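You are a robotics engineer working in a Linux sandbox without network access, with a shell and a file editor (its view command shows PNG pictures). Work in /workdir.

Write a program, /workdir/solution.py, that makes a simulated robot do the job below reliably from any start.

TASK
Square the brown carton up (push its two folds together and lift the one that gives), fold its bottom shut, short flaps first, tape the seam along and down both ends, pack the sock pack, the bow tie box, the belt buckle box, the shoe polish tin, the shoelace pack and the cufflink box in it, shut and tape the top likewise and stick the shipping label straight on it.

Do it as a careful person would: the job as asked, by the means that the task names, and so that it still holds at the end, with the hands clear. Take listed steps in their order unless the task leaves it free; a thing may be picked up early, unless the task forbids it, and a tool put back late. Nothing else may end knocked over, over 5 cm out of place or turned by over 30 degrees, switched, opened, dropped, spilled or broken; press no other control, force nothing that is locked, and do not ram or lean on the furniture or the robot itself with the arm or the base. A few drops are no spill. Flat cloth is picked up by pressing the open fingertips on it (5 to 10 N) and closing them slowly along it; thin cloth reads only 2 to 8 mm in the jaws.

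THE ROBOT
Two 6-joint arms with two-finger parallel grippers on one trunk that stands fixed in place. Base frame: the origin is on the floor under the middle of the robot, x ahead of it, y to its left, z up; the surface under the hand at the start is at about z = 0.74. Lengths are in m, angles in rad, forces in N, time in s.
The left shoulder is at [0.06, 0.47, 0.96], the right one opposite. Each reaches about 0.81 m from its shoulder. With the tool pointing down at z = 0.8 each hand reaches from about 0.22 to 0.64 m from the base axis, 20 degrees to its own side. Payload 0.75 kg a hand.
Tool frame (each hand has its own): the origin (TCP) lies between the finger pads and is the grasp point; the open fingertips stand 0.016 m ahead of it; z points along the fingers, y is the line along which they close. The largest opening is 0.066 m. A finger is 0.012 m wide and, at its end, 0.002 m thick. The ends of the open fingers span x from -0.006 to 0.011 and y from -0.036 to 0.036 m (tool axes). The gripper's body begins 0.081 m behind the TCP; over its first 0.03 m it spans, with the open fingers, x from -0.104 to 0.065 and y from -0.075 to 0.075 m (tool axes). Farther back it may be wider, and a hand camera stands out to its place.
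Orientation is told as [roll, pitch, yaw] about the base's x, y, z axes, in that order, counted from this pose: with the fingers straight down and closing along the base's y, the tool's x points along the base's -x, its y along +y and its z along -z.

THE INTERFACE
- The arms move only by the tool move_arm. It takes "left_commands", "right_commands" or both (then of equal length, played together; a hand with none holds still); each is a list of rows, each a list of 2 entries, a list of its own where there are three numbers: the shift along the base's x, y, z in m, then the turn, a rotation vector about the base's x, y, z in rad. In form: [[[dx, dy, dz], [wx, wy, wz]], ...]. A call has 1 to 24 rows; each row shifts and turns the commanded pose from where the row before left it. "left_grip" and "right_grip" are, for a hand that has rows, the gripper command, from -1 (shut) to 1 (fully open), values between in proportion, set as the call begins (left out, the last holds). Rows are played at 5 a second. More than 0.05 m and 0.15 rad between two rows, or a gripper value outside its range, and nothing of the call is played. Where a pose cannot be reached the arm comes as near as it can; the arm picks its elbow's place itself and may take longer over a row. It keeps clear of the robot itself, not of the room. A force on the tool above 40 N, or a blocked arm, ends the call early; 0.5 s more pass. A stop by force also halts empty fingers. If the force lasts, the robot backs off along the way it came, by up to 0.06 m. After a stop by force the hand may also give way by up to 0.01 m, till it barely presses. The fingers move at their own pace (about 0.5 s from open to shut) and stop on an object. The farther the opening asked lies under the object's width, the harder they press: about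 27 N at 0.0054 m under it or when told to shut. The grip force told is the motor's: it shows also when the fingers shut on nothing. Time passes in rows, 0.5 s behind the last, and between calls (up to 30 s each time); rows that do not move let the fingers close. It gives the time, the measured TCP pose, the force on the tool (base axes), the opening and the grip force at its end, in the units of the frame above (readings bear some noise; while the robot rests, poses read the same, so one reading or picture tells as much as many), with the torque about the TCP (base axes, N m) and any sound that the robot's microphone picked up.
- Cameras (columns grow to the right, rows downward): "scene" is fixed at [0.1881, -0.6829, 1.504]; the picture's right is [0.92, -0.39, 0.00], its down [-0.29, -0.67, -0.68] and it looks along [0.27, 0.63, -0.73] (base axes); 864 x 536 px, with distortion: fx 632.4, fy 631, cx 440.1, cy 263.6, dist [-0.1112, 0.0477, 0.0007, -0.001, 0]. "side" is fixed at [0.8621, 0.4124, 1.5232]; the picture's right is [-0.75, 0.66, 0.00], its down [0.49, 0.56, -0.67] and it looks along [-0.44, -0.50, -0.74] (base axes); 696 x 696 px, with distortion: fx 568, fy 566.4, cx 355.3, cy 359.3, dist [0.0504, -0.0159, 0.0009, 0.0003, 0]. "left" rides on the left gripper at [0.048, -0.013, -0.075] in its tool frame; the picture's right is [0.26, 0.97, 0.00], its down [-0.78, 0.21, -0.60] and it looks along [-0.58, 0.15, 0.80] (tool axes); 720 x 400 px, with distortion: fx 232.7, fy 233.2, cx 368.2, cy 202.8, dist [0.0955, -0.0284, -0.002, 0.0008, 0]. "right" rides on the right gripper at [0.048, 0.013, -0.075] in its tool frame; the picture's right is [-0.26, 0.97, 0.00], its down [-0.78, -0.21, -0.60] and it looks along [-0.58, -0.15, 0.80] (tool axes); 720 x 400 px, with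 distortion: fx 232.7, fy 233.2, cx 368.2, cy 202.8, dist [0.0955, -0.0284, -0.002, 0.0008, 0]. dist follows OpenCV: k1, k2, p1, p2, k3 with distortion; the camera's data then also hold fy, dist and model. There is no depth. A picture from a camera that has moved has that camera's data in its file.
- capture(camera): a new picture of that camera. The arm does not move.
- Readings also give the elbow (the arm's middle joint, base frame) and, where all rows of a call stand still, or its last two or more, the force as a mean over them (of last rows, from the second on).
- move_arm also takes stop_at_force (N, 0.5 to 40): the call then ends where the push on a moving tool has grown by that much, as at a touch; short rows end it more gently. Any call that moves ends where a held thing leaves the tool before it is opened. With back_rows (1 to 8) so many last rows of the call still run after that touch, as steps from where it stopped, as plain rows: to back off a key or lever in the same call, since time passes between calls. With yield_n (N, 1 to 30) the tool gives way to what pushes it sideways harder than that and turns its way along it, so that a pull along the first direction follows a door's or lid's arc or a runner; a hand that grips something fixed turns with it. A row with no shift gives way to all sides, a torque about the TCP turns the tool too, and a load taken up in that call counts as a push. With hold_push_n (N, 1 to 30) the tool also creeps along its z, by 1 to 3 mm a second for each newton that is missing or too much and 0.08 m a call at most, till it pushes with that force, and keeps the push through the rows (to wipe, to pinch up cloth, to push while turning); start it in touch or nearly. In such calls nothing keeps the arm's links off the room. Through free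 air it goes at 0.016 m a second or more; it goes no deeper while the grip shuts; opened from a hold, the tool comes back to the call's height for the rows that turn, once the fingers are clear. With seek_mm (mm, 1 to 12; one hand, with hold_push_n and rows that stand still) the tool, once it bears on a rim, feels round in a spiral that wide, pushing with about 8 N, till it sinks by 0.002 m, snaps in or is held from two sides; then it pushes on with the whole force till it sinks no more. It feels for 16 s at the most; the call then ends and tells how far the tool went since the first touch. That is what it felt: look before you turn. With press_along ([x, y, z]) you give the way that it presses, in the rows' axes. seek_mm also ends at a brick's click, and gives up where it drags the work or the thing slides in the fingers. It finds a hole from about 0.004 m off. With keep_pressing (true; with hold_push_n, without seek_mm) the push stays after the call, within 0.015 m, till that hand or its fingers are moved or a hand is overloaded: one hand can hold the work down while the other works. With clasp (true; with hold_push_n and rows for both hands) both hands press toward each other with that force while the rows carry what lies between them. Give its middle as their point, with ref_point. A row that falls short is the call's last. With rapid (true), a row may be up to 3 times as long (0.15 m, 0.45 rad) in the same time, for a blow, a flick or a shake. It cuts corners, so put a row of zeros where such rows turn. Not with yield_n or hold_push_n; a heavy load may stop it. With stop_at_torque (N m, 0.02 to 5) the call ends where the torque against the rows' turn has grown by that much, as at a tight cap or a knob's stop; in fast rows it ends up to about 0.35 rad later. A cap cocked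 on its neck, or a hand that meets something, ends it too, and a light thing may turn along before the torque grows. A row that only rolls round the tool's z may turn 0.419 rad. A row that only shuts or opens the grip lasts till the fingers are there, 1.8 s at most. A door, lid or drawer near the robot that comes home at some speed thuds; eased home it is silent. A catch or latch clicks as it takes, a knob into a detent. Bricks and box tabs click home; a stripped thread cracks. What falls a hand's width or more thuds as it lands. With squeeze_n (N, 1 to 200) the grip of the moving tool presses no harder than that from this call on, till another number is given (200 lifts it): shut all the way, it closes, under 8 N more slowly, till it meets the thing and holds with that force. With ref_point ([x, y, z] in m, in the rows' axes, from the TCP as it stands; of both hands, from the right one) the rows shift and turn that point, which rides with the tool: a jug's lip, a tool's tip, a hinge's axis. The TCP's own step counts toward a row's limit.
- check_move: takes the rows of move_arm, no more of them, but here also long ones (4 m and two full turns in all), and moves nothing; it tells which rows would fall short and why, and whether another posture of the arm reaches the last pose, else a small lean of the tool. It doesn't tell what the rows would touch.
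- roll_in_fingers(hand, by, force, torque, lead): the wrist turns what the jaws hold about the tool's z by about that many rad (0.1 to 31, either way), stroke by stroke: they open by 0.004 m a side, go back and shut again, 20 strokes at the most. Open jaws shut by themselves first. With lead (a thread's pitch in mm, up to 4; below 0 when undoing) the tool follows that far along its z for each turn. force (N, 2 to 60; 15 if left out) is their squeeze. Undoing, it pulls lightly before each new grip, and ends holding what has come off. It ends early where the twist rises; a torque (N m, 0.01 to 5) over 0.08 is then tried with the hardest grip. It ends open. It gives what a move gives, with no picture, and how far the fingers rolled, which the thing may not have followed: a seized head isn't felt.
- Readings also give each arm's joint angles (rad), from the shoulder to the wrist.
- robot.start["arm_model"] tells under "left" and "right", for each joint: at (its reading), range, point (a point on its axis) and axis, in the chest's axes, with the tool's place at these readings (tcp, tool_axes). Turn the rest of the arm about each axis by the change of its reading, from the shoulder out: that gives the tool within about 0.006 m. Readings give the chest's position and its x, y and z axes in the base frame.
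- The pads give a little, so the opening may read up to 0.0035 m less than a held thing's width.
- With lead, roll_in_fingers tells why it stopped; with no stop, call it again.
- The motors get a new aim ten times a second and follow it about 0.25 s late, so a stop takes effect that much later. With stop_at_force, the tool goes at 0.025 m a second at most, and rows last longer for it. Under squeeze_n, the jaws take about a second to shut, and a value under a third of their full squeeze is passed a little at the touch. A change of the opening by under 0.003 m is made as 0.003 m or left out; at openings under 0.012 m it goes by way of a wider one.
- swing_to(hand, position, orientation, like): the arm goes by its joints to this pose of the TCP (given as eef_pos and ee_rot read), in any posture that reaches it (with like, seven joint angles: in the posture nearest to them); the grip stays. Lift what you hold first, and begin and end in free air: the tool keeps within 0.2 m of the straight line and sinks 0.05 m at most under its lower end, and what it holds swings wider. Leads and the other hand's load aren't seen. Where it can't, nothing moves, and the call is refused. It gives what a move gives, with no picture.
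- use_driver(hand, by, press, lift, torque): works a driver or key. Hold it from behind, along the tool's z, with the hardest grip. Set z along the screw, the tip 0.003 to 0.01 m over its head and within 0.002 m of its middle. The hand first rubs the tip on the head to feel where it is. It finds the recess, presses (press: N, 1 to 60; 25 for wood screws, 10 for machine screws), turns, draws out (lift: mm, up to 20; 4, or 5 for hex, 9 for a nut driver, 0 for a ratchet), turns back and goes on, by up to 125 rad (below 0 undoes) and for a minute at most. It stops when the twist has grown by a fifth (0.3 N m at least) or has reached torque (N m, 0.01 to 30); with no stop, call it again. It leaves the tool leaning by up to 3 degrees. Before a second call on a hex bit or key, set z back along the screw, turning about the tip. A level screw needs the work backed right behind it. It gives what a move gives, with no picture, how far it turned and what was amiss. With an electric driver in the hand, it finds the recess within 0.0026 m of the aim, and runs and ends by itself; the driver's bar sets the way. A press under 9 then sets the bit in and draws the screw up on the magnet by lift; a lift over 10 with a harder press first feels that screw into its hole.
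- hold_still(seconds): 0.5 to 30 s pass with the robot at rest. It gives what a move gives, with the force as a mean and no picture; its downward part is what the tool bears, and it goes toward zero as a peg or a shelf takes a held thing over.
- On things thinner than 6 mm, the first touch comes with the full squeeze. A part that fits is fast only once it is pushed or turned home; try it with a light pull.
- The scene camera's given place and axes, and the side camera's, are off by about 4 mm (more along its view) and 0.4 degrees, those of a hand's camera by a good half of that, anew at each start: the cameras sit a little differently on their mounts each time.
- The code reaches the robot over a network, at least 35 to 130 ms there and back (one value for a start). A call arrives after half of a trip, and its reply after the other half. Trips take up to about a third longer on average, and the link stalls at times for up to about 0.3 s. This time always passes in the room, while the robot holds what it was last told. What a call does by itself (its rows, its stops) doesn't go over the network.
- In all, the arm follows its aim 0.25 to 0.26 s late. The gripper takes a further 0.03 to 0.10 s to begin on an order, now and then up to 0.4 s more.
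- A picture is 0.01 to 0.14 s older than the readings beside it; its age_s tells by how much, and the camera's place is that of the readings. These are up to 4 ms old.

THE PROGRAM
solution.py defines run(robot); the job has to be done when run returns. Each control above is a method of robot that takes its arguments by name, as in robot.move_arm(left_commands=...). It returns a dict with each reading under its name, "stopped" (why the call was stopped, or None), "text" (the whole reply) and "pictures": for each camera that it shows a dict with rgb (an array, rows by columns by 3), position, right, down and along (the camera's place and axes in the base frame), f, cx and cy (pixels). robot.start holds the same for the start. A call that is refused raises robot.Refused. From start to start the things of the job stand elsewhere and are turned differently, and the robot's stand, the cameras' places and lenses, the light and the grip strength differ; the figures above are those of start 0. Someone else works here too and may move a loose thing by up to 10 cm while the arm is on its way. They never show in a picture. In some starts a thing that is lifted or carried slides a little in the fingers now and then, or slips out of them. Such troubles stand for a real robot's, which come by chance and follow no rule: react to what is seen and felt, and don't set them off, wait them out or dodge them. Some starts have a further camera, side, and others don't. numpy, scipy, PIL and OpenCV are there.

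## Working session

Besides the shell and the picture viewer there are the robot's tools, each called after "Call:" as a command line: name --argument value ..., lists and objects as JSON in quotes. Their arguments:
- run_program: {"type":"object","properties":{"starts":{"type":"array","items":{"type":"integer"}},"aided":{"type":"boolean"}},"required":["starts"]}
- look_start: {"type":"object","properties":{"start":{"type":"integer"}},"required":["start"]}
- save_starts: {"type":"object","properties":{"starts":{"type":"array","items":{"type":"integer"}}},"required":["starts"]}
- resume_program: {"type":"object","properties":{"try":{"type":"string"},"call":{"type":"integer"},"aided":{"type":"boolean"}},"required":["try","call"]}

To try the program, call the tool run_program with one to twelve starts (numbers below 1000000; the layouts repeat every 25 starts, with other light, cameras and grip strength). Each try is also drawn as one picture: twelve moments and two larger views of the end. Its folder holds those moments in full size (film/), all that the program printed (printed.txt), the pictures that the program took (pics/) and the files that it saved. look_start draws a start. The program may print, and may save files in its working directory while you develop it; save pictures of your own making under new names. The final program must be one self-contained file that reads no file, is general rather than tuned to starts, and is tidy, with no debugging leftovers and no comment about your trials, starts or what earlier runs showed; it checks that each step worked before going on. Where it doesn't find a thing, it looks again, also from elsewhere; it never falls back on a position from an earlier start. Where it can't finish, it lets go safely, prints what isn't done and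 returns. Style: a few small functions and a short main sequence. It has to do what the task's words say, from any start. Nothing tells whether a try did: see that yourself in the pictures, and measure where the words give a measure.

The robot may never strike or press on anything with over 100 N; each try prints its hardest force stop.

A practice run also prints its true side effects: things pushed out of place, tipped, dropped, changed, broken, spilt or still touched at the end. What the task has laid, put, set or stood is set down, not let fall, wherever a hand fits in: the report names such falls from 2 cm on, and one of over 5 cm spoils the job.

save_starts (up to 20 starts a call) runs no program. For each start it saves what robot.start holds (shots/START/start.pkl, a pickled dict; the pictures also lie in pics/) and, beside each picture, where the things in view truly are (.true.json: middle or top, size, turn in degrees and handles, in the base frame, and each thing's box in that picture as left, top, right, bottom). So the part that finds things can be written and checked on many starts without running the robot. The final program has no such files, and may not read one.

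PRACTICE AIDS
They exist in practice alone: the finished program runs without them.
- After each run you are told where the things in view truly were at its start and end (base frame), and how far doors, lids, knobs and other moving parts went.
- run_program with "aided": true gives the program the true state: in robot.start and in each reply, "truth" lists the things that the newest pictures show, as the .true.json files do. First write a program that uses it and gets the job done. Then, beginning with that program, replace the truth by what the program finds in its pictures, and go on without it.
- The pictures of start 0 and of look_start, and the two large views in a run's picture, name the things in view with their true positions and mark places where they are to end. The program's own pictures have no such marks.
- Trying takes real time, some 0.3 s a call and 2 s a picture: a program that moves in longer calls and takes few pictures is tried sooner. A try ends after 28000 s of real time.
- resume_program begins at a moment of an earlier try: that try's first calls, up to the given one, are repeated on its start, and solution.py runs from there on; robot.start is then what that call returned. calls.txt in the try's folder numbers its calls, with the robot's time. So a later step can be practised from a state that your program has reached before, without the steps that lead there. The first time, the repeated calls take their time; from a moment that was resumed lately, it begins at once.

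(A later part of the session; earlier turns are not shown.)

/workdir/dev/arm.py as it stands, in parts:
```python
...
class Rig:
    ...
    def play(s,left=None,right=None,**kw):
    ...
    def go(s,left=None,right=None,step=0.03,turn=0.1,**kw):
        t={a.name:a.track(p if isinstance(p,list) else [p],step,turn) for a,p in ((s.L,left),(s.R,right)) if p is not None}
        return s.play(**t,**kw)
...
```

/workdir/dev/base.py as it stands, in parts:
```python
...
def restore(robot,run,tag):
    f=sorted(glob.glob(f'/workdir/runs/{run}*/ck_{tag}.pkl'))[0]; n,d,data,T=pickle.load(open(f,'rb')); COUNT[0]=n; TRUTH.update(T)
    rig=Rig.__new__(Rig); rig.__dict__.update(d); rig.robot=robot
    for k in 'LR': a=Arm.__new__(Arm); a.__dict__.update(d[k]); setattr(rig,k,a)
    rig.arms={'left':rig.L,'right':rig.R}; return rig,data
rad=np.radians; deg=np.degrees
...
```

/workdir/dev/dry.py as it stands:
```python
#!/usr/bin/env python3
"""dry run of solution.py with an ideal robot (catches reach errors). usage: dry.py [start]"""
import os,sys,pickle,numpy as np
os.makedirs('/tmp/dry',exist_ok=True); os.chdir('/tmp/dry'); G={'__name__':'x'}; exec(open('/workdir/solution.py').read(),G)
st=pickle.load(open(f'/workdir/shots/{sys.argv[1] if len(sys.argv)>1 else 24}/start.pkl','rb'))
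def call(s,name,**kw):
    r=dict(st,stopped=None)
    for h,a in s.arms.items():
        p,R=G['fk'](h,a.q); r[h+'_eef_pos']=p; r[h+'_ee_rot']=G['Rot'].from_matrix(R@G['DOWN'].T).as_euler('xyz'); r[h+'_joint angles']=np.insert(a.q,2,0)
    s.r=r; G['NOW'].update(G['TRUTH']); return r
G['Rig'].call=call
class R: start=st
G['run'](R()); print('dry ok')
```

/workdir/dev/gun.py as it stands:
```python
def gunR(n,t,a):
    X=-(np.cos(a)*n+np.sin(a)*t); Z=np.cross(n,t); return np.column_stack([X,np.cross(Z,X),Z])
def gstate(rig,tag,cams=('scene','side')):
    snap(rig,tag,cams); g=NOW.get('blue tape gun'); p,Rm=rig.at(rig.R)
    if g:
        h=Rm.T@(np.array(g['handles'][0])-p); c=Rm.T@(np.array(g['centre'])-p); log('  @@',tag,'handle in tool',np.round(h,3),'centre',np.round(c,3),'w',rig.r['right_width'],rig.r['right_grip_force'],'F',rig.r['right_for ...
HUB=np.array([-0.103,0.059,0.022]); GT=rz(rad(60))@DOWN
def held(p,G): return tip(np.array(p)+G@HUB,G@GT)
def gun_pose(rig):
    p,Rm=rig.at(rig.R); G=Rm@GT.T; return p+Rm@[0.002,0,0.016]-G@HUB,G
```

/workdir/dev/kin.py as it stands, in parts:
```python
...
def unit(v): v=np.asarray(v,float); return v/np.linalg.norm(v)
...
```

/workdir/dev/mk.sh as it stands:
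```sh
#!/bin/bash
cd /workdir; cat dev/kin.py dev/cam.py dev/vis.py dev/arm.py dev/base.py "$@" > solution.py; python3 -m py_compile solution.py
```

View /workdir/v/m.png

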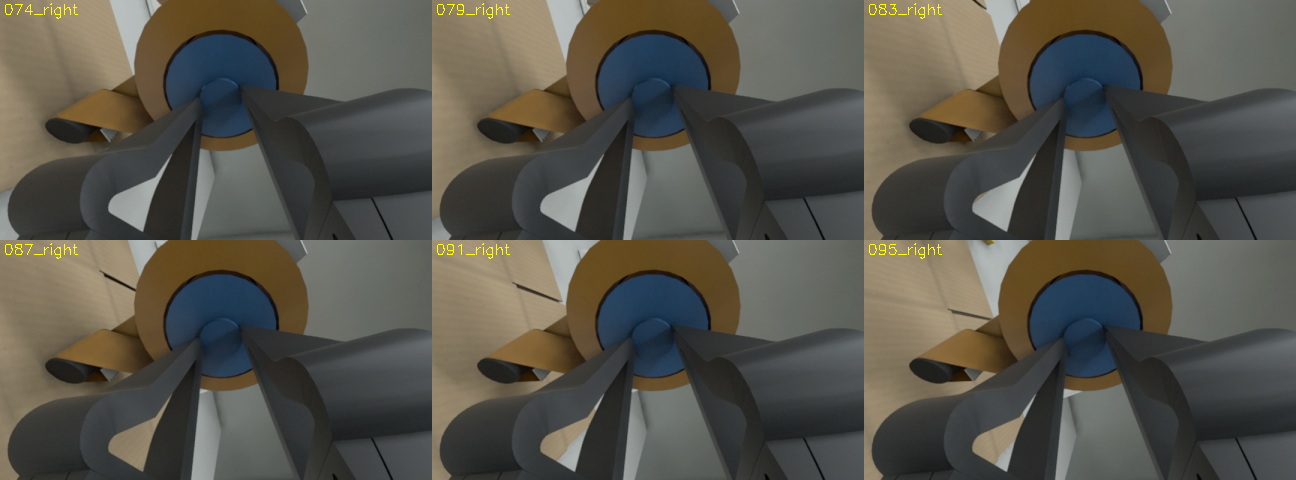

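```bash
cd /workdir; W=150 dev/lg ' r at|##' | tail -19 | sed 's/inside.*| gun//'; python3 dev/mont.py 0 scene 1.6 2 330,130,700,380 3,5
```

```text
45 r at [ 0.492 -0.325 0.979] err [ 44 -15 -23] rot [-454 14 -48] F [9.3,2.2,-8.9] w 0.0274 q [ 0.29 0.03 2.43 -0.28 -0.68 1.31]
46 r at [ 0.447 -0.311 1.004] err [-1 -1 1] rot [ 0 -2 1] F [8.7,2.2,-10.5] w 0.0274 q [ 0.32 0. 2.58 -0.31 -1.04 1.7 ]
 ## 49 turned ([0.43,-0.035,0.742],-90.0,0)  ([0.464,-0.263,1.032],-59.0,91,[
53 r at [ 0.45 -0.311 0.898] err [ 2 -1 0] rot [ 1 -3 -3] F [-3.5,-0.7,2.9] w 0.0274 q [ 0.31 0.48 2.56 -0.27 -1.48 1.59]
54 r at [ 0.447 -0.311 0.898] err [ 0 -1 0] rot [ 2 -1 -6] F [4.9,0.3,-13.4] w 0.0274 q [ 0.32 0.48 2.57 -0.26 -1.49 1.59]
 ## 56 near ([0.43,-0.035,0.742],-90.0,0)  ([0.466,-0.264,0.927],-60.0,90,[[
57 r at [ 0.448 -0.309 0.884] err [0 1 2] rot [ 0 -3 4] F [-3.3,0.3,4.8] w 0.0274 q [ 0.32 0.54 2.55 -0.27 -1.53 1.57]
58 r at [ 0.448 -0.311 0.884] err [0 0 1] rot [ 3 -7 -4] F [0.0,-0.7,5.1] w 0.0274 q [ 0.32 0.55 2.55 -0.26 -1.54 1.57]
 ## 61 touch ([0.43,-0.035,0.742],-90.0,0)  ([0.467,-0.263,0.913],-59.0,91,[
62 r at [ 0.437 -0.296 0.883] err [-1 -3 3] rot [ 0 -13 -4] F [3.7,-0.5,6.8] w 0.0274 q [ 0.4 0.56 2.57 -0.19 -1.57 1.56]
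 ## 65 0.02 ([0.43,-0.035,0.742],-90.0,0)  ([0.456,-0.249,0.913],-59.0,91,[[
66 r at [ 0.418 -0.261 0.883] err [ 0 -3 3] rot [ 0 -12 -4] F [-0.2,-1.8,4.6] w 0.0274 q [ 0.58 0.56 2.57 -0. -1.57 1.56]
 ## 69 0.06 ([0.43,-0.035,0.742],-90.0,0)  ([0.437,-0.214,0.913],-59.0,91,[[
70 r at [ 0.39 -0.206 0.883] err [2 0 3] rot [ 0 -15 -6] F [-1.4,-3.3,9.3] w 0.0274 q [ 0.86 0.56 2.52 0.28 -1.53 1.54]
 ## 73 0.12 ([0.43,-0.035,0.742],-90.0,0)  ([0.409,-0.159,0.913],-59.0,91,[[
74 r at [ 0.384 -0.207 0.924] err [-4 0 2] rot [-1 0 5] F [2.7,4.3,-14.5] w 0.0274 q [ 0.86 0.36 2.57 0.28 -1.38 1.5 ]
 ## 77 up ([0.43,-0.036,0.742],-90.0,0)  ([0.403,-0.159,0.954],-59.0,90,[[0.
78 r at [ 0.37 -0.181 0.945] err [-2 -1 2] rot [ 3 -4 4] F [-1.4,-2.0,-13.4] w 0.0274 q [ 0.98 0.29 2.54 0.41 -1.3 1.43]
 ## 81 up ([0.43,-0.036,0.742],-90.0,0)  ([0.39,-0.135,0.974],-59.0,91,[[0.3
/workdir/runs/022_start24 2
```

View /workdir/v/m.png

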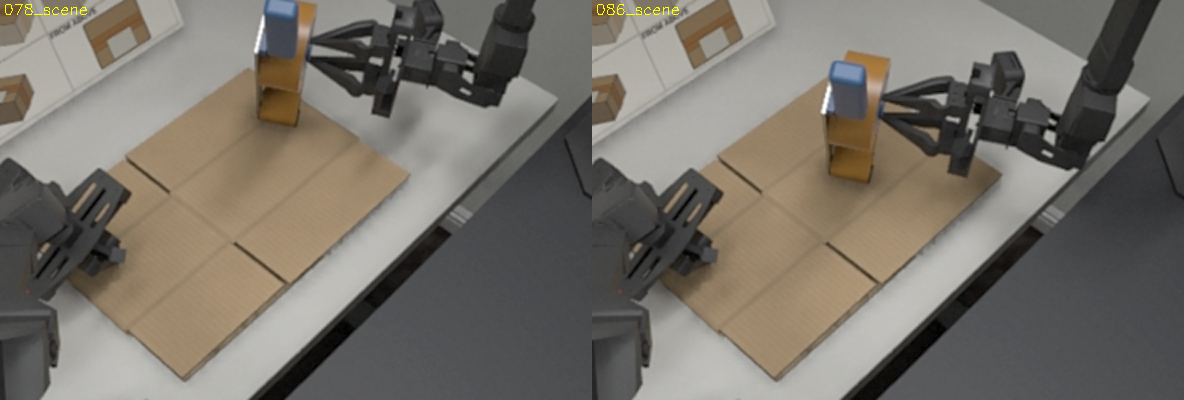

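```bash
cd /workdir; cat > dev/e8.py <<'E'
def run(robot):
    rig,d=restore(robot,'022','gun'); L,R=rig.L,rig.R
    n=np.array([0,0,1.]); t=unit([-0.5,0.866,0]); S=np.array([0.48,-0.29,0.764])
    Q=lambda s,h=0,a=30:held(S+t*s+n*h,gunR(n,t,rad(a)))
    s=0
    for a in (30,5,-20,50):
        R.push=np.array([0,0,3.]); rig.go(right=Q(s,0.015,a)); rig.go(right=Q(s,0,a),step=0.005); R.push=np.array([0,0,-10.]); rig.play(right=[R.q]*5)
        rig.go(right=Q(s+0.035,-0.002,a),step=0.007); s+=0.035; gstate(rig,a,['scene','right'])
        R.push=np.array([0,0,3.]); rig.go(right=Q(s,0.02,a),step=0.01); gstate(rig,'up',['scene','right']); s+=0.005
E
dev/mk.sh dev/gun.py dev/e8.py; dev/dry.py 2>&1 | tail -3
```

```text
dry ok
```

Call:
resume_program --try "022_start24" --call 56 --aided true

```text
start 24: the program ran to its end; ended at 115 s after 36 calls; force stops 0; side effects: prize carton left is still touched; picture: runs/023_start24/film.png
truly, at the start (base frame, m): brown carton middle [0.43, -0.035, 0.742], turned -90.0 degrees; sock pack middle [0.289, 0.184, 0.759], turned 62.0 degrees; brown carton inside top [0.383, -0.035, 0.828], turned -90.0 degrees; bow tie box middle [0.507, 0.162, 0.753], turned 92.0 degrees; belt buckle box middle [0.39, 0.277, 0.752], turned -87.0 degrees; shoe polish tin middle [0.467, 0.264, 0.751], turned 97.0 degrees; shoelace pack middle [0.601, 0.116, 0.75], turned -1.0 degrees; cufflink box middle [0.305, 0.275, 0.755], turned -95.0 degrees; shipping label middle [0.59, 0.225, 0.815], turned -90.0 degrees; small sail middle [0.355, 0.381, 0.779], turned -90.0 degrees; small sail middle [0.355, 0.436, 0.779], turned -90.0 degrees; topmast middle [0.49, 0.355, 0.783], turned -70.0 degrees; brown carton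 front bottom flap middle [0.334, -0.035, 0.742], turned to 0.0 degrees (shut 90.0, open 0.0); brown carton back bottom flap middle [0.334, -0.205, 0.752], turned to 0.0 degrees (shut 90.0, open 0.0); brown carton left bottom flap middle [0.338, 0.0, 0.749], turned to 0.0 degrees (shut 90.0, open 0.0); brown carton back wall middle [0.43, -0.205, 0.752], turned to 178.0 degrees (shut 90.0, open 0.0)
truly, at the end (base frame, m): brown carton middle [0.431, -0.036, 0.743], turned -90.0 degrees; sock pack middle [0.289, 0.184, 0.759], turned 62.0 degrees; brown carton inside top [0.384, -0.037, 0.83], turned -90.0 degrees; bow tie box middle [0.507, 0.162, 0.753], turned 92.0 degrees; belt buckle box middle [0.39, 0.277, 0.752], turned -87.0 degrees; shoe polish tin middle [0.467, 0.264, 0.751], turned 97.0 degrees; shoelace pack middle [0.601, 0.116, 0.75], turned -1.0 degrees; cufflink box middle [0.305, 0.275, 0.755], turned -95.0 degrees; shipping label middle [0.59, 0.225, 0.815], turned -90.0 degrees; brown carton left wall middle [0.432, -0.001, 0.751], turned to 2.0 degrees (shut 90.0, open 0.0); brown carton left top flap middle [0.524, -0.001, 0.751], turned to 0.0 degrees (shut 90.0, open 0.0); brown carton front top flap middle [0.528, -0.036, 0.743], turned to 0.2 degrees (shut 90.0, open 0.0); brown carton left bottom flap middle [0.339, 0.0, 0.751], turned to 0.0 degrees (shut 90.0, open 0.0); brown carton front bottom flap middle [0.335, -0.035, 0.743], turned to -0.0 degrees (shut 90.0, open 0.0); brown carton back bottom flap middle [0.334, -0.205, 0.751], turned to 0.0 degrees (shut 90.0, open 0.0); brown carton back wall middle [0.43, -0.206, 0.751], turned to 178.0 degrees (shut 90.0, open 0.0)
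truly, parts that move: brown carton front bottom flap turns from 90 (shut) to 0 (open) degrees: 0 at the start, 0 to 0 on the way, -0 at the end; brown carton back bottom flap turns from 90 (shut) to 0 (open) degrees: 0 at the start, 0 to 0 on the way, 0 at the end; brown carton left bottom flap turns from 90 (shut) to 0 (open) degrees: 0 at the start, 0 to 0 on the way, 0 at the end; brown carton back wall turns from 90 (shut) to 0 (open) degrees: 178 at the start, 178 to 178 on the way, 178 at the end; brown carton right wall turns from 90 (shut) to 0 (open) degrees: 2 at the start, 2 to 2 on the way, 2 at the end; brown carton right top flap turns from 90 (shut) to 0 (open) degrees: -0 at the start, -0 to -0 on the way, -0 at the end; brown carton back top flap turns from 90 (shut) to 0 (open) degrees: 0 at the start, 0 to 0 on the way, 0 at the end; brown carton right bottom flap turns from 90 (shut) to 0 (open) degrees: -0 at the start, -0 to -0 on the way, -0 at the end
```

```bash
cd /workdir; W=170 dev/lg '!!|@@|CHECK'; python3 dev/mont.py 0 right 1.0 4 20,80,340,400 1:; cp v/m.png v/m2.png;  python3 dev/mont.py 0 scene 1.4 4 420,130,650,330 1:; python3 -c "
import cv2,numpy as np
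a=cv2.imread('v/m2.png');b=cv2.imread('v/m.png');cv2.imwrite('v/m.png',np.vstack([a,b[:,:a.shape[1]]]))"
```

```text
 @@ 30 handle in tool [0.122 0.042 0.051] centre [0.033 0.012 0.043] w 0.0274 28.0 F [2.9,0.3,1.9] []
 @@ up handle in tool [0.122 0.041 0.05 ] centre [0.032 0.012 0.043] w 0.0272 27.4 F [3.1,0.8,-14.9] []
 !! ['stopped in row 5 (right hand): the held thing left the tool; the commanded pose is now the measured one']
 @@ 5 handle in tool [-0.122 -0.027 0.189] centre [-0.094 -0.042 0.099] w 0.0 21.2 F [4.1,-0.3,4.1] []
 @@ up handle in tool [-0.145 -0.079 0.176] centre [-0.114 -0.088 0.086] w 0.0 20.8 F [3.1,0.1,-8.2] []
 @@ -20 handle in tool [-0.095 0.032 0.188] centre [-0.075 0.009 0.098] w 0.0 20.8 F [6.1,-3.9,7.1] []
 @@ up handle in tool [-0.138 0.01 0.175] centre [-0.114 -0.012 0.086] w 0.0 20.8 F [1.4,0.7,-8.6] []
/workdir/runs/023_start24 7
/workdir/runs/023_start24 8
```

View /workdir/v/m.png

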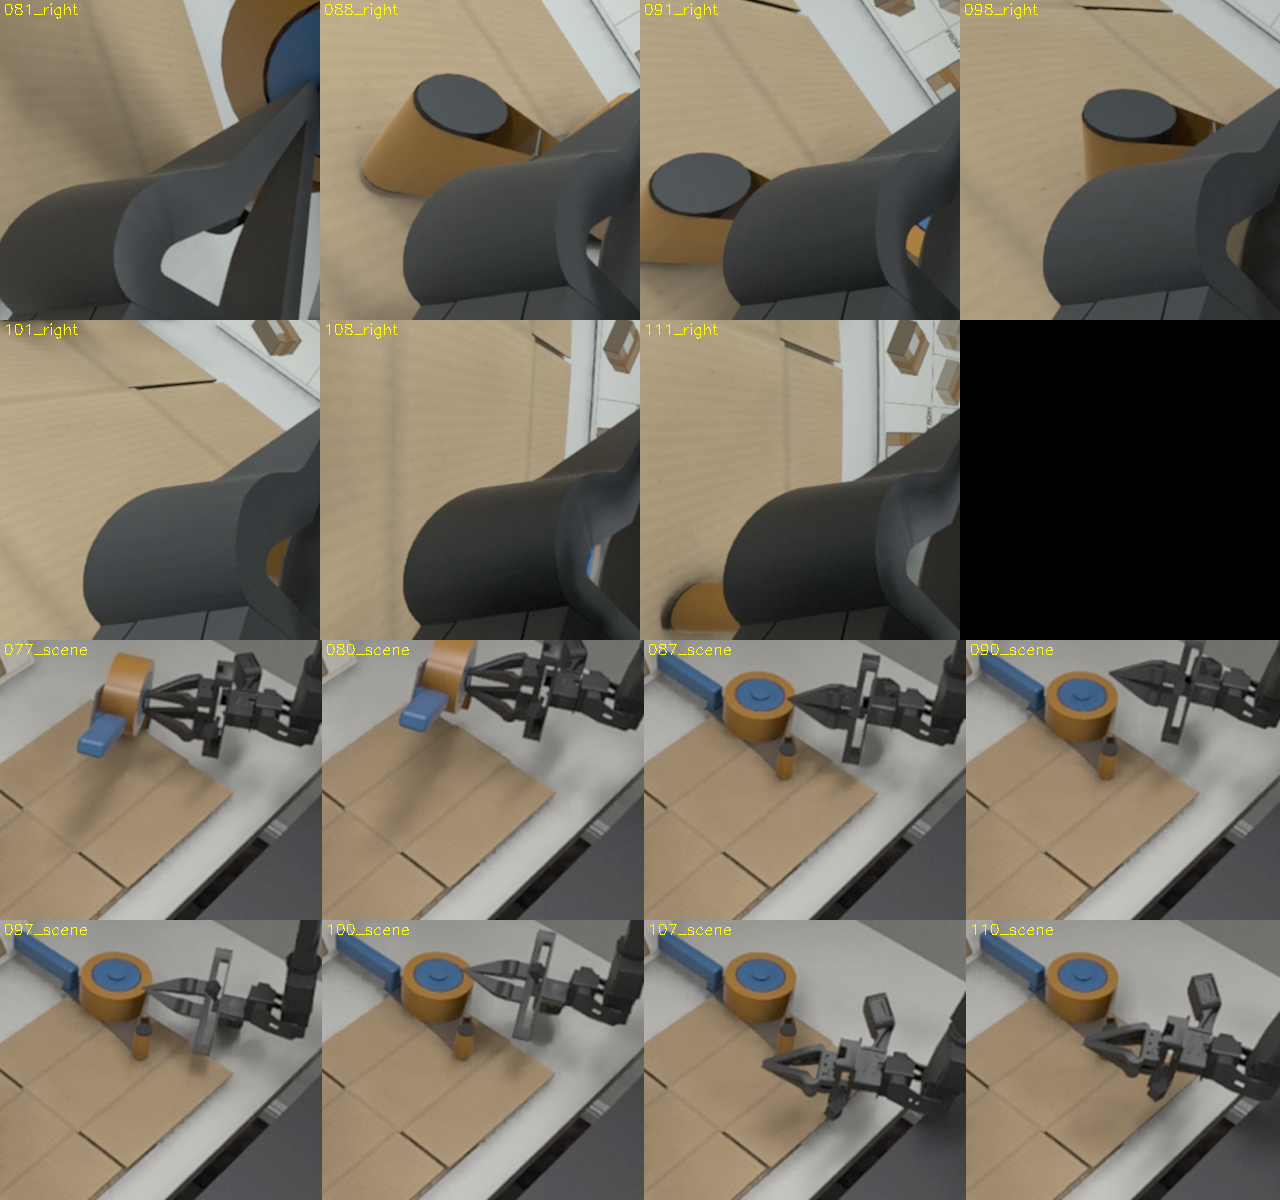

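```bash
cd /workdir; wc -l dev/*.py; cat dev/mk.sh
```

```text
   26 dev/a1.py
   11 dev/a2.py
   15 dev/a3.py
   26 dev/a4.py
   11 dev/a5.py
   11 dev/a6.py
  110 dev/arm.py
   53 dev/base.py
   20 dev/cam.py
   13 dev/dry.py
   10 dev/e1.py
   23 dev/e2.py
   10 dev/e3.py
   14 dev/e4.py
   26 dev/e5.py
   14 dev/e6.py
   11 dev/e7.py
    9 dev/e8.py
   10 dev/gun.py
   40 dev/kin.py
   25 dev/mont.py
    4 dev/t.py
   86 dev/vis.py
  578 total
#!/bin/bash
cd /workdir; cat dev/kin.py dev/cam.py dev/vis.py dev/arm.py dev/base.py "$@" > solution.py; python3 -m py_compile solution.py
```

```bash
cd /workdir; cat dev/kin.py dev/cam.py dev/arm.py
```

```text
import numpy as np
from scipy.spatial.transform import Rotation as Rot
DOWN=np.diag([-1.,1,-1])
SIDE={'left':-1,'right':1}
LO=np.array([-3.054,-1.815,0.035,-3.054,-1.833,-3.054]); HI=np.array([3.054,1.222,3.107,3.054,2.199,3.054])
UPPER=np.array([0.05955,0,0.3]); FORE=0.3; WRIST=0.1997
FLANGE=np.array([[0,0,1.],[0,1,0],[-1,0,0]])
def rx(a): c,s=np.cos(a),np.sin(a); return np.array([[1,0,0],[0,c,-s],[0,s,c]])
def ry(a): c,s=np.cos(a),np.sin(a); return np.array([[c,0,s],[0,1,0],[-s,0,c]])
def rz(a): c,s=np.cos(a),np.sin(a); return np.array([[c,-s,0],[s,c,0],[0,0,1]])
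def rv(w): return Rot.from_rotvec(w).as_matrix()
def logr(R): return Rot.from_matrix(R).as_rotvec()
def unit(v): v=np.asarray(v,float); return v/np.linalg.norm(v)
def shoulder(h): return np.array([0.06,-0.47*SIDE[h],0.96])
def chain(h,q):
    s=SIDE[h]; p0=shoulder(h)
    A=rz(s*q[0]); B=A@ry(q[1]); e=p0+B@UPPER
    C=B@ry(q[2]-np.pi/2); w=e+C[:,0]*FORE
    D=C@rx(s*q[3]); E=D@ry(q[4]); F=E@rx(s*q[5])
    pts=[p0,p0,e,w,w,w]; ax=[s*A[:,2],A[:,1],B[:,1],s*C[:,0],D[:,1],s*E[:,0]]
    return w+F[:,0]*WRIST, F@FLANGE, np.array(pts), np.array(ax)
def fk(h,q): return chain(h,q)[:2]
def ik(h,p,R,near):
    s=SIDE[h]; w=p-R[:,2]*WRIST-shoulder(h)
    yaw=np.arctan2(w[1],w[0]); r=np.hypot(w[0],w[1]); d=np.hypot(r,w[2]); L=np.linalg.norm(UPPER)
    if d>L+FORE-1e-4: return None
    a=np.arccos((L*L+d*d-FORE**2)/(2*L*d)); b=np.arccos((L*L+FORE**2-d*d)/(2*L*FORE))
    off=np.arctan2(UPPER[0],UPPER[2])
    q1=np.pi/2-np.arctan2(w[2],r)-a-off; q2=np.pi-b+off
    M=(rz(yaw)@ry(q1+q2-np.pi/2)).T@R@FLANGE.T
    best=None
    for g in (1,-1):
        q4=g*np.arccos(np.clip(M[0,0],-1,1)); q3=np.arctan2(g*M[1,0],-g*M[2,0]); q5=np.arctan2(g*M[0,1],g*M[0,2])
        q=np.array([s*yaw,q1,q2,s*q3,q4,s*q5])
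        if best is None or np.abs(q-near).sum()<np.abs(best-near).sum(): best=q
    return best
def joints(r,h): return np.delete(np.array(r[h+'_joint angles']),2)
def pose(r,h): return np.array(r[h+'_eef_pos']), Rot.from_euler('xyz',r[h+'_ee_rot']).as_matrix()@DOWN
def tool(z,y):
    z=unit(z); y=unit(y-z*np.dot(y,z)); return np.column_stack([np.cross(y,z),y,z])
import cv2
def Kmat(c): return np.array([[c['f'],0,c['cx']],[0,c.get('fy',c['f']),c['cy']],[0,0,1.]])
def caxes(c):
    U,_,V=np.linalg.svd(np.column_stack([c['right'],c['down'],c['along']])); return U@V
def project(c,P):
    X=(np.atleast_2d(P)-np.array(c['position']))@caxes(c)
    x,y=X[:,0]/X[:,2],X[:,1]/X[:,2]; k1,k2,p1,p2,k3=c.get('dist',[0]*5); r=x*x+y*y; g=1+k1*r+k2*r*r+k3*r**3
    return np.column_stack([c['f']*(x*g+2*p1*x*y+p2*(r+2*x*x))+c['cx'],c.get('fy',c['f'])*(y*g+p1*(r+2*y*y)+2*p2*x*y)+c['cy']])
def rays(c,uv):
    n=cv2.undistortPointsIter(np.array(uv,float).reshape(-1,1,2),Kmat(c),np.array(c.get('dist',[0]*5),float),None,None,(3,30,1e-8)).reshape(-1,2)
    return np.column_stack([n,np.ones(len(n))])@caxes(c).T
def onplane(c,uv,z):
    d=rays(c,uv); o=np.array(c['position']); return o+d*((z-o[2])/d[:,2:3])
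def loadpic(f):
    import json
    c=json.load(open(f[:-4]+'.json')); c['rgb']=cv2.imread(f)[:,:,::-1].copy(); return c
def ortho(c,x0,x1,y0,y1,z,res=0.001):
    xs=np.arange(x1,x0,-res); ys=np.arange(y1,y0,-res); X,Y=np.meshgrid(xs,ys,indexing='ij')
    uv=project(c,np.column_stack([X.ravel(),Y.ravel(),np.full(X.size,z)])).astype(np.float32).reshape(X.shape+(2,))
    return cv2.remap(c['rgb'],uv[...,0],uv[...,1],cv2.INTER_CUBIC)
FRICTION=np.array([5.,13,10,5,3,7])*1e-3; GIVE=np.array([12.5,6,4,13,7,20])*1e-3
class Unreachable(Exception): pass
class Arm:
    push=np.zeros(3); pushed=np.zeros(3)
    def __init__(s,name,r):
        s.name=name; s.q=joints(r,name); s.way=np.zeros(6); s.bias=np.zeros(6); s.cal=np.zeros(18); s.sent=(pose(r,name)[0]+[0,0,0.008],DOWN); s.load=None
    def true(s,q=None,cal=None):
        c=s.cal if cal is None else cal; p,R=fk(s.name,(s.q if q is None else q)+c[:6]); o=shoulder(s.name); B=rv(c[9:12])
        return o+B@(p-o)+c[6:9],B@R
    def solve(s,P,near=None):
        c=s.cal; o=shoulder(s.name); B=rv(c[9:12]).T; q=ik(s.name,o+B@(P[0]-c[6:9]-o),B@P[1],(s.q if near is None else near)+c[:6])
        if q is None: raise Unreachable(f'{s.name} {P[0]}')
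        q=q-c[:6]
        if (q<LO+0.03).any() or (q>HI-0.03).any() or q[2]<0.5: raise Unreachable(f'{s.name} {P[0]} {q}')
        return q
    def track(s,poses,step=0.03,turn=0.1,q=None):
        q=s.q if q is None else q; a=s.true(q); out=[]
        for b in poses:
            d=b[0]-a[0]; t=logr(b[1]@a[1].T); n=int(max(np.linalg.norm(d)/step,np.linalg.norm(t)/turn))+1
            for k in range(1,n+1): q=s.solve((a[0]+d*k/n,rv(t*k/n)@a[1]),q); out.append(q)
            a=b
        return out
    def sweep(s,q,start=None):
        a=s.q if start is None else start; n=int(np.abs(q-a).max()/0.1)+1
        return [a+(q-a)*k/n for k in range(1,n+1)]
    def sag(s,q):
        p,R,pts,ax=chain(s.name,q); tau=lambda P: np.cross(P-pts,[0,0,-1.]).__mul__(ax).sum(1)
        out=tau(p-0.1*R[:,2])*[0,0.055,0.0,0.16,0.12,0]
        if s.load is not None: out+=tau(p+R@s.load[0])*s.load[1]
        return out
    def aim(s,q,part=1):
        d=q-s.q; s.way=np.clip(s.way+d/0.002,-1,1); s.q=q; p,R,pts,ax=chain(s.name,q); F=np.array(s.pushed)*(1-part)+np.array(s.push)*part
        if part==1: s.pushed=s.push
        return fk(s.name,np.clip(q+FRICTION*s.way-s.sag(q)+s.bias+GIVE*(np.cross(ax,p-pts)@F),LO+0.005,HI-0.005))
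    def read(s,r): return ik(s.name,*pose(r,s.name),joints(r,s.name))
class Rig:
    def __init__(s,robot):
        s.robot=robot; s.r=robot.start; s.L=Arm('left',s.r); s.R=Arm('right',s.r); s.arms={'left':s.L,'right':s.R}; s.fixed={n:np.zeros(6) for n in ('scene','side') if n in s.r['pictures']}
    def call(s,name,**kw):
        r=getattr(s.robot,name)(**kw)
        if 'clock' in r: s.r=r
        return r
    def play(s,left=None,right=None,**kw):
        paths={a:list(p) for a,p in ((s.L,left),(s.R,right)) if p is not None}; n=max(len(p) for p in paths.values()); rows={a:[] for a in paths}
        for k in range(n):
            goal={a:a.aim(p[min(k,len(p)-1)],(k+1)/n) for a,p in paths.items()}
            delta={a:(g[0]-a.sent[0],logr(g[1]@a.sent[1].T)) for a,g in goal.items()}
            m=int(max(max(np.linalg.norm(d)/0.049,np.linalg.norm(t)/0.148) for d,t in delta.values()))+1
            for a,(d,t) in delta.items(): rows[a]+=[[(d/m).tolist(),(t/m).tolist()]]*m; a.sent=goal[a]
        for k in range(0,len(rows[a]),24):
            r=s.call('move_arm',**{a.name+'_commands':v[k:k+24] for a,v in rows.items()},**kw)
            if r['stopped']:
                for a in paths: a.sent=pose(r,a.name); a.q=a.read(r); a.way[:]=0; a.push=a.pushed=np.zeros(3)
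                return False
        return True
    def go(s,left=None,right=None,step=0.03,turn=0.1,**kw):
        t={a.name:a.track(p if isinstance(p,list) else [p],step,turn) for a,p in ((s.L,left),(s.R,right)) if p is not None}
        return s.play(**t,**kw)
    def settle(s,*arms,tol=0.002,tries=3):
        for _ in range(tries):
            todo={}
            for a in arms:
                q=a.read(s.r); e=a.q-q; (p,R),(p2,R2)=a.true(),a.true(q)
                if np.linalg.norm(p-p2)<tol and np.linalg.norm(logr(R@R2.T))<tol*5: continue
                big=np.abs(e)>0.0015; a.bias+=np.clip(e,-0.03,0.03)*big; a.way=np.where(big,np.where(a.way*e<0,0.7*np.sign(e),a.way),a.way); todo[a.name]=[a.q]
            if not todo: return
            s.play(**todo)
    def swing(s,a,q):
        g=a.aim(q); e=Rot.from_matrix(g[1]@DOWN.T).as_euler('xyz')
        s.call('swing_to',hand=a.name,position=g[0].tolist(),orientation=e.tolist(),like=np.insert(q,2,0).tolist()); a.sent=g
    def at(s,a): return a.true(a.read(s.r))
    def shoot(s,name):
        c=dict(s.call('capture',camera=name)['pictures'][name],name=name)
        if name in SIDE: c['q']=s.arms[name].read(s.r); c['read']=pose(s.r,name)
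        return c
    def camera(s,c,cal=None):
        if c['name'] in SIDE:
            a=s.arms[c['name']]; cal=a.cal if cal is None else cal; p,R=a.true(c['q'],cal); p0,R0=c['read']; o=R0.T@(np.array(c['position'])-p0)+cal[12:15]
            A=R@rv(cal[15:18])@R0.T@caxes(c); return dict(c,position=p+R@o,right=A[:,0],down=A[:,1],along=A[:,2])
        cal=s.fixed[c['name']] if cal is None else cal
        return moved(c,rv(cal[3:]),cal[:3],np.array(c['position']))
    def look(s,name): return s.camera(s.shoot(name))
HAND_CAM={'left':np.array([0.048,-0.013,-0.075]),'right':np.array([0.048,0.013,-0.075])}
def view_pose(h,target,eye,roll):
    """tool pose whose camera, at eye, has target a little above the fingers"""
    look=unit(target-eye); s=unit(np.cross([0,0,1.],(target-shoulder(h))*[1,1,0])); R=tool(look,s)@rz(roll)@ry(0.5)
    return eye-R@HAND_CAM[h],R
PARK={'left':np.array([-0.1,-0.35,1.9,0,1.4,0]),'right':np.array([-0.1,-0.35,1.9,0,1.4,0])}
ARM_SIGMA=np.array([.015,.015,.015,.05,.05,.04]+[.008]*3+[.008]*3+[.002]*3+[.004]*3); FIXED_SIGMA=np.array([.005]*3+[.006]*3)
def flat_boxes(x): return carton_boxes(np.array([x[0],x[1],TABLE+BOARD]),rz(x[2]),np.radians(2.2))
def calibrate(rig,flat):
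    mid=np.array([flat[0],flat[1],TABLE])+rz(flat[2])@[0,-0.085,0]; shots=[]
    for a in (rig.R,rig.L):
        u=unit((mid-shoulder(a.name))*[1,1,0]); v=np.cross([0,0,1.],u); far=np.linalg.norm((mid-shoulder(a.name))[:2])
        for back,side,up,roll in [(0.10,0,0.33,0),(0.12,0.1,0.28,1.3),(0.22,0.12,0.24,0.3),(0.22,-0.12,0.24,-0.3),(0.12,-0.1,0.28,-1.3),(0.0,0,0.27,-2.2),(0.26,0,0.22,0)]:
            for extra in (0,0.04,0.08,0.12,0.16,0.2,0.25,0.3):
                try:
                    eye=mid-u*(back+extra)+v*side+[0,0,up]; eye[0]=min(eye[0],0.52); P=view_pose(a.name,mid,eye,roll); q=a.solve(P,np.array([0,0,1.5,0,1,0]))
                    if q[2]>0.8: break
                except Unreachable: q=None
            if q is None: continue
            rig.play(**{a.name:a.sweep(q)}); shots.append(rig.shoot(a.name))
        rig.play(**{a.name:a.sweep(PARK[a.name])})
    shots+=[rig.shoot(n) for n in rig.fixed]
    part={'left':slice(3,21),'right':slice(21,39),'scene':slice(39,45),'side':slice(45,51)}; sigma=np.concatenate([[.02,.02,.05],ARM_SIGMA,ARM_SIGMA,FIXED_SIGMA,FIXED_SIGMA])
    x,inl,n,sd=fit(np.concatenate([flat,np.zeros(48)]),sigma,flat_boxes,[(card_map(c),lambda x,c=c:rig.camera(c,x[part[c['name']]])) for c in shots],(35,20,8,4,3))
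    for h in SIDE: rig.arms[h].cal=x[part[h]]
    for k in rig.fixed: rig.fixed[k]=x[part[k]]
    log('calib',x[:3],inl,n,'\n',np.round(x[3:21]*1000),'\n',np.round(x[21:39]*1000),'\n',np.round(x[39:]*1000))
    return x[:3]
```

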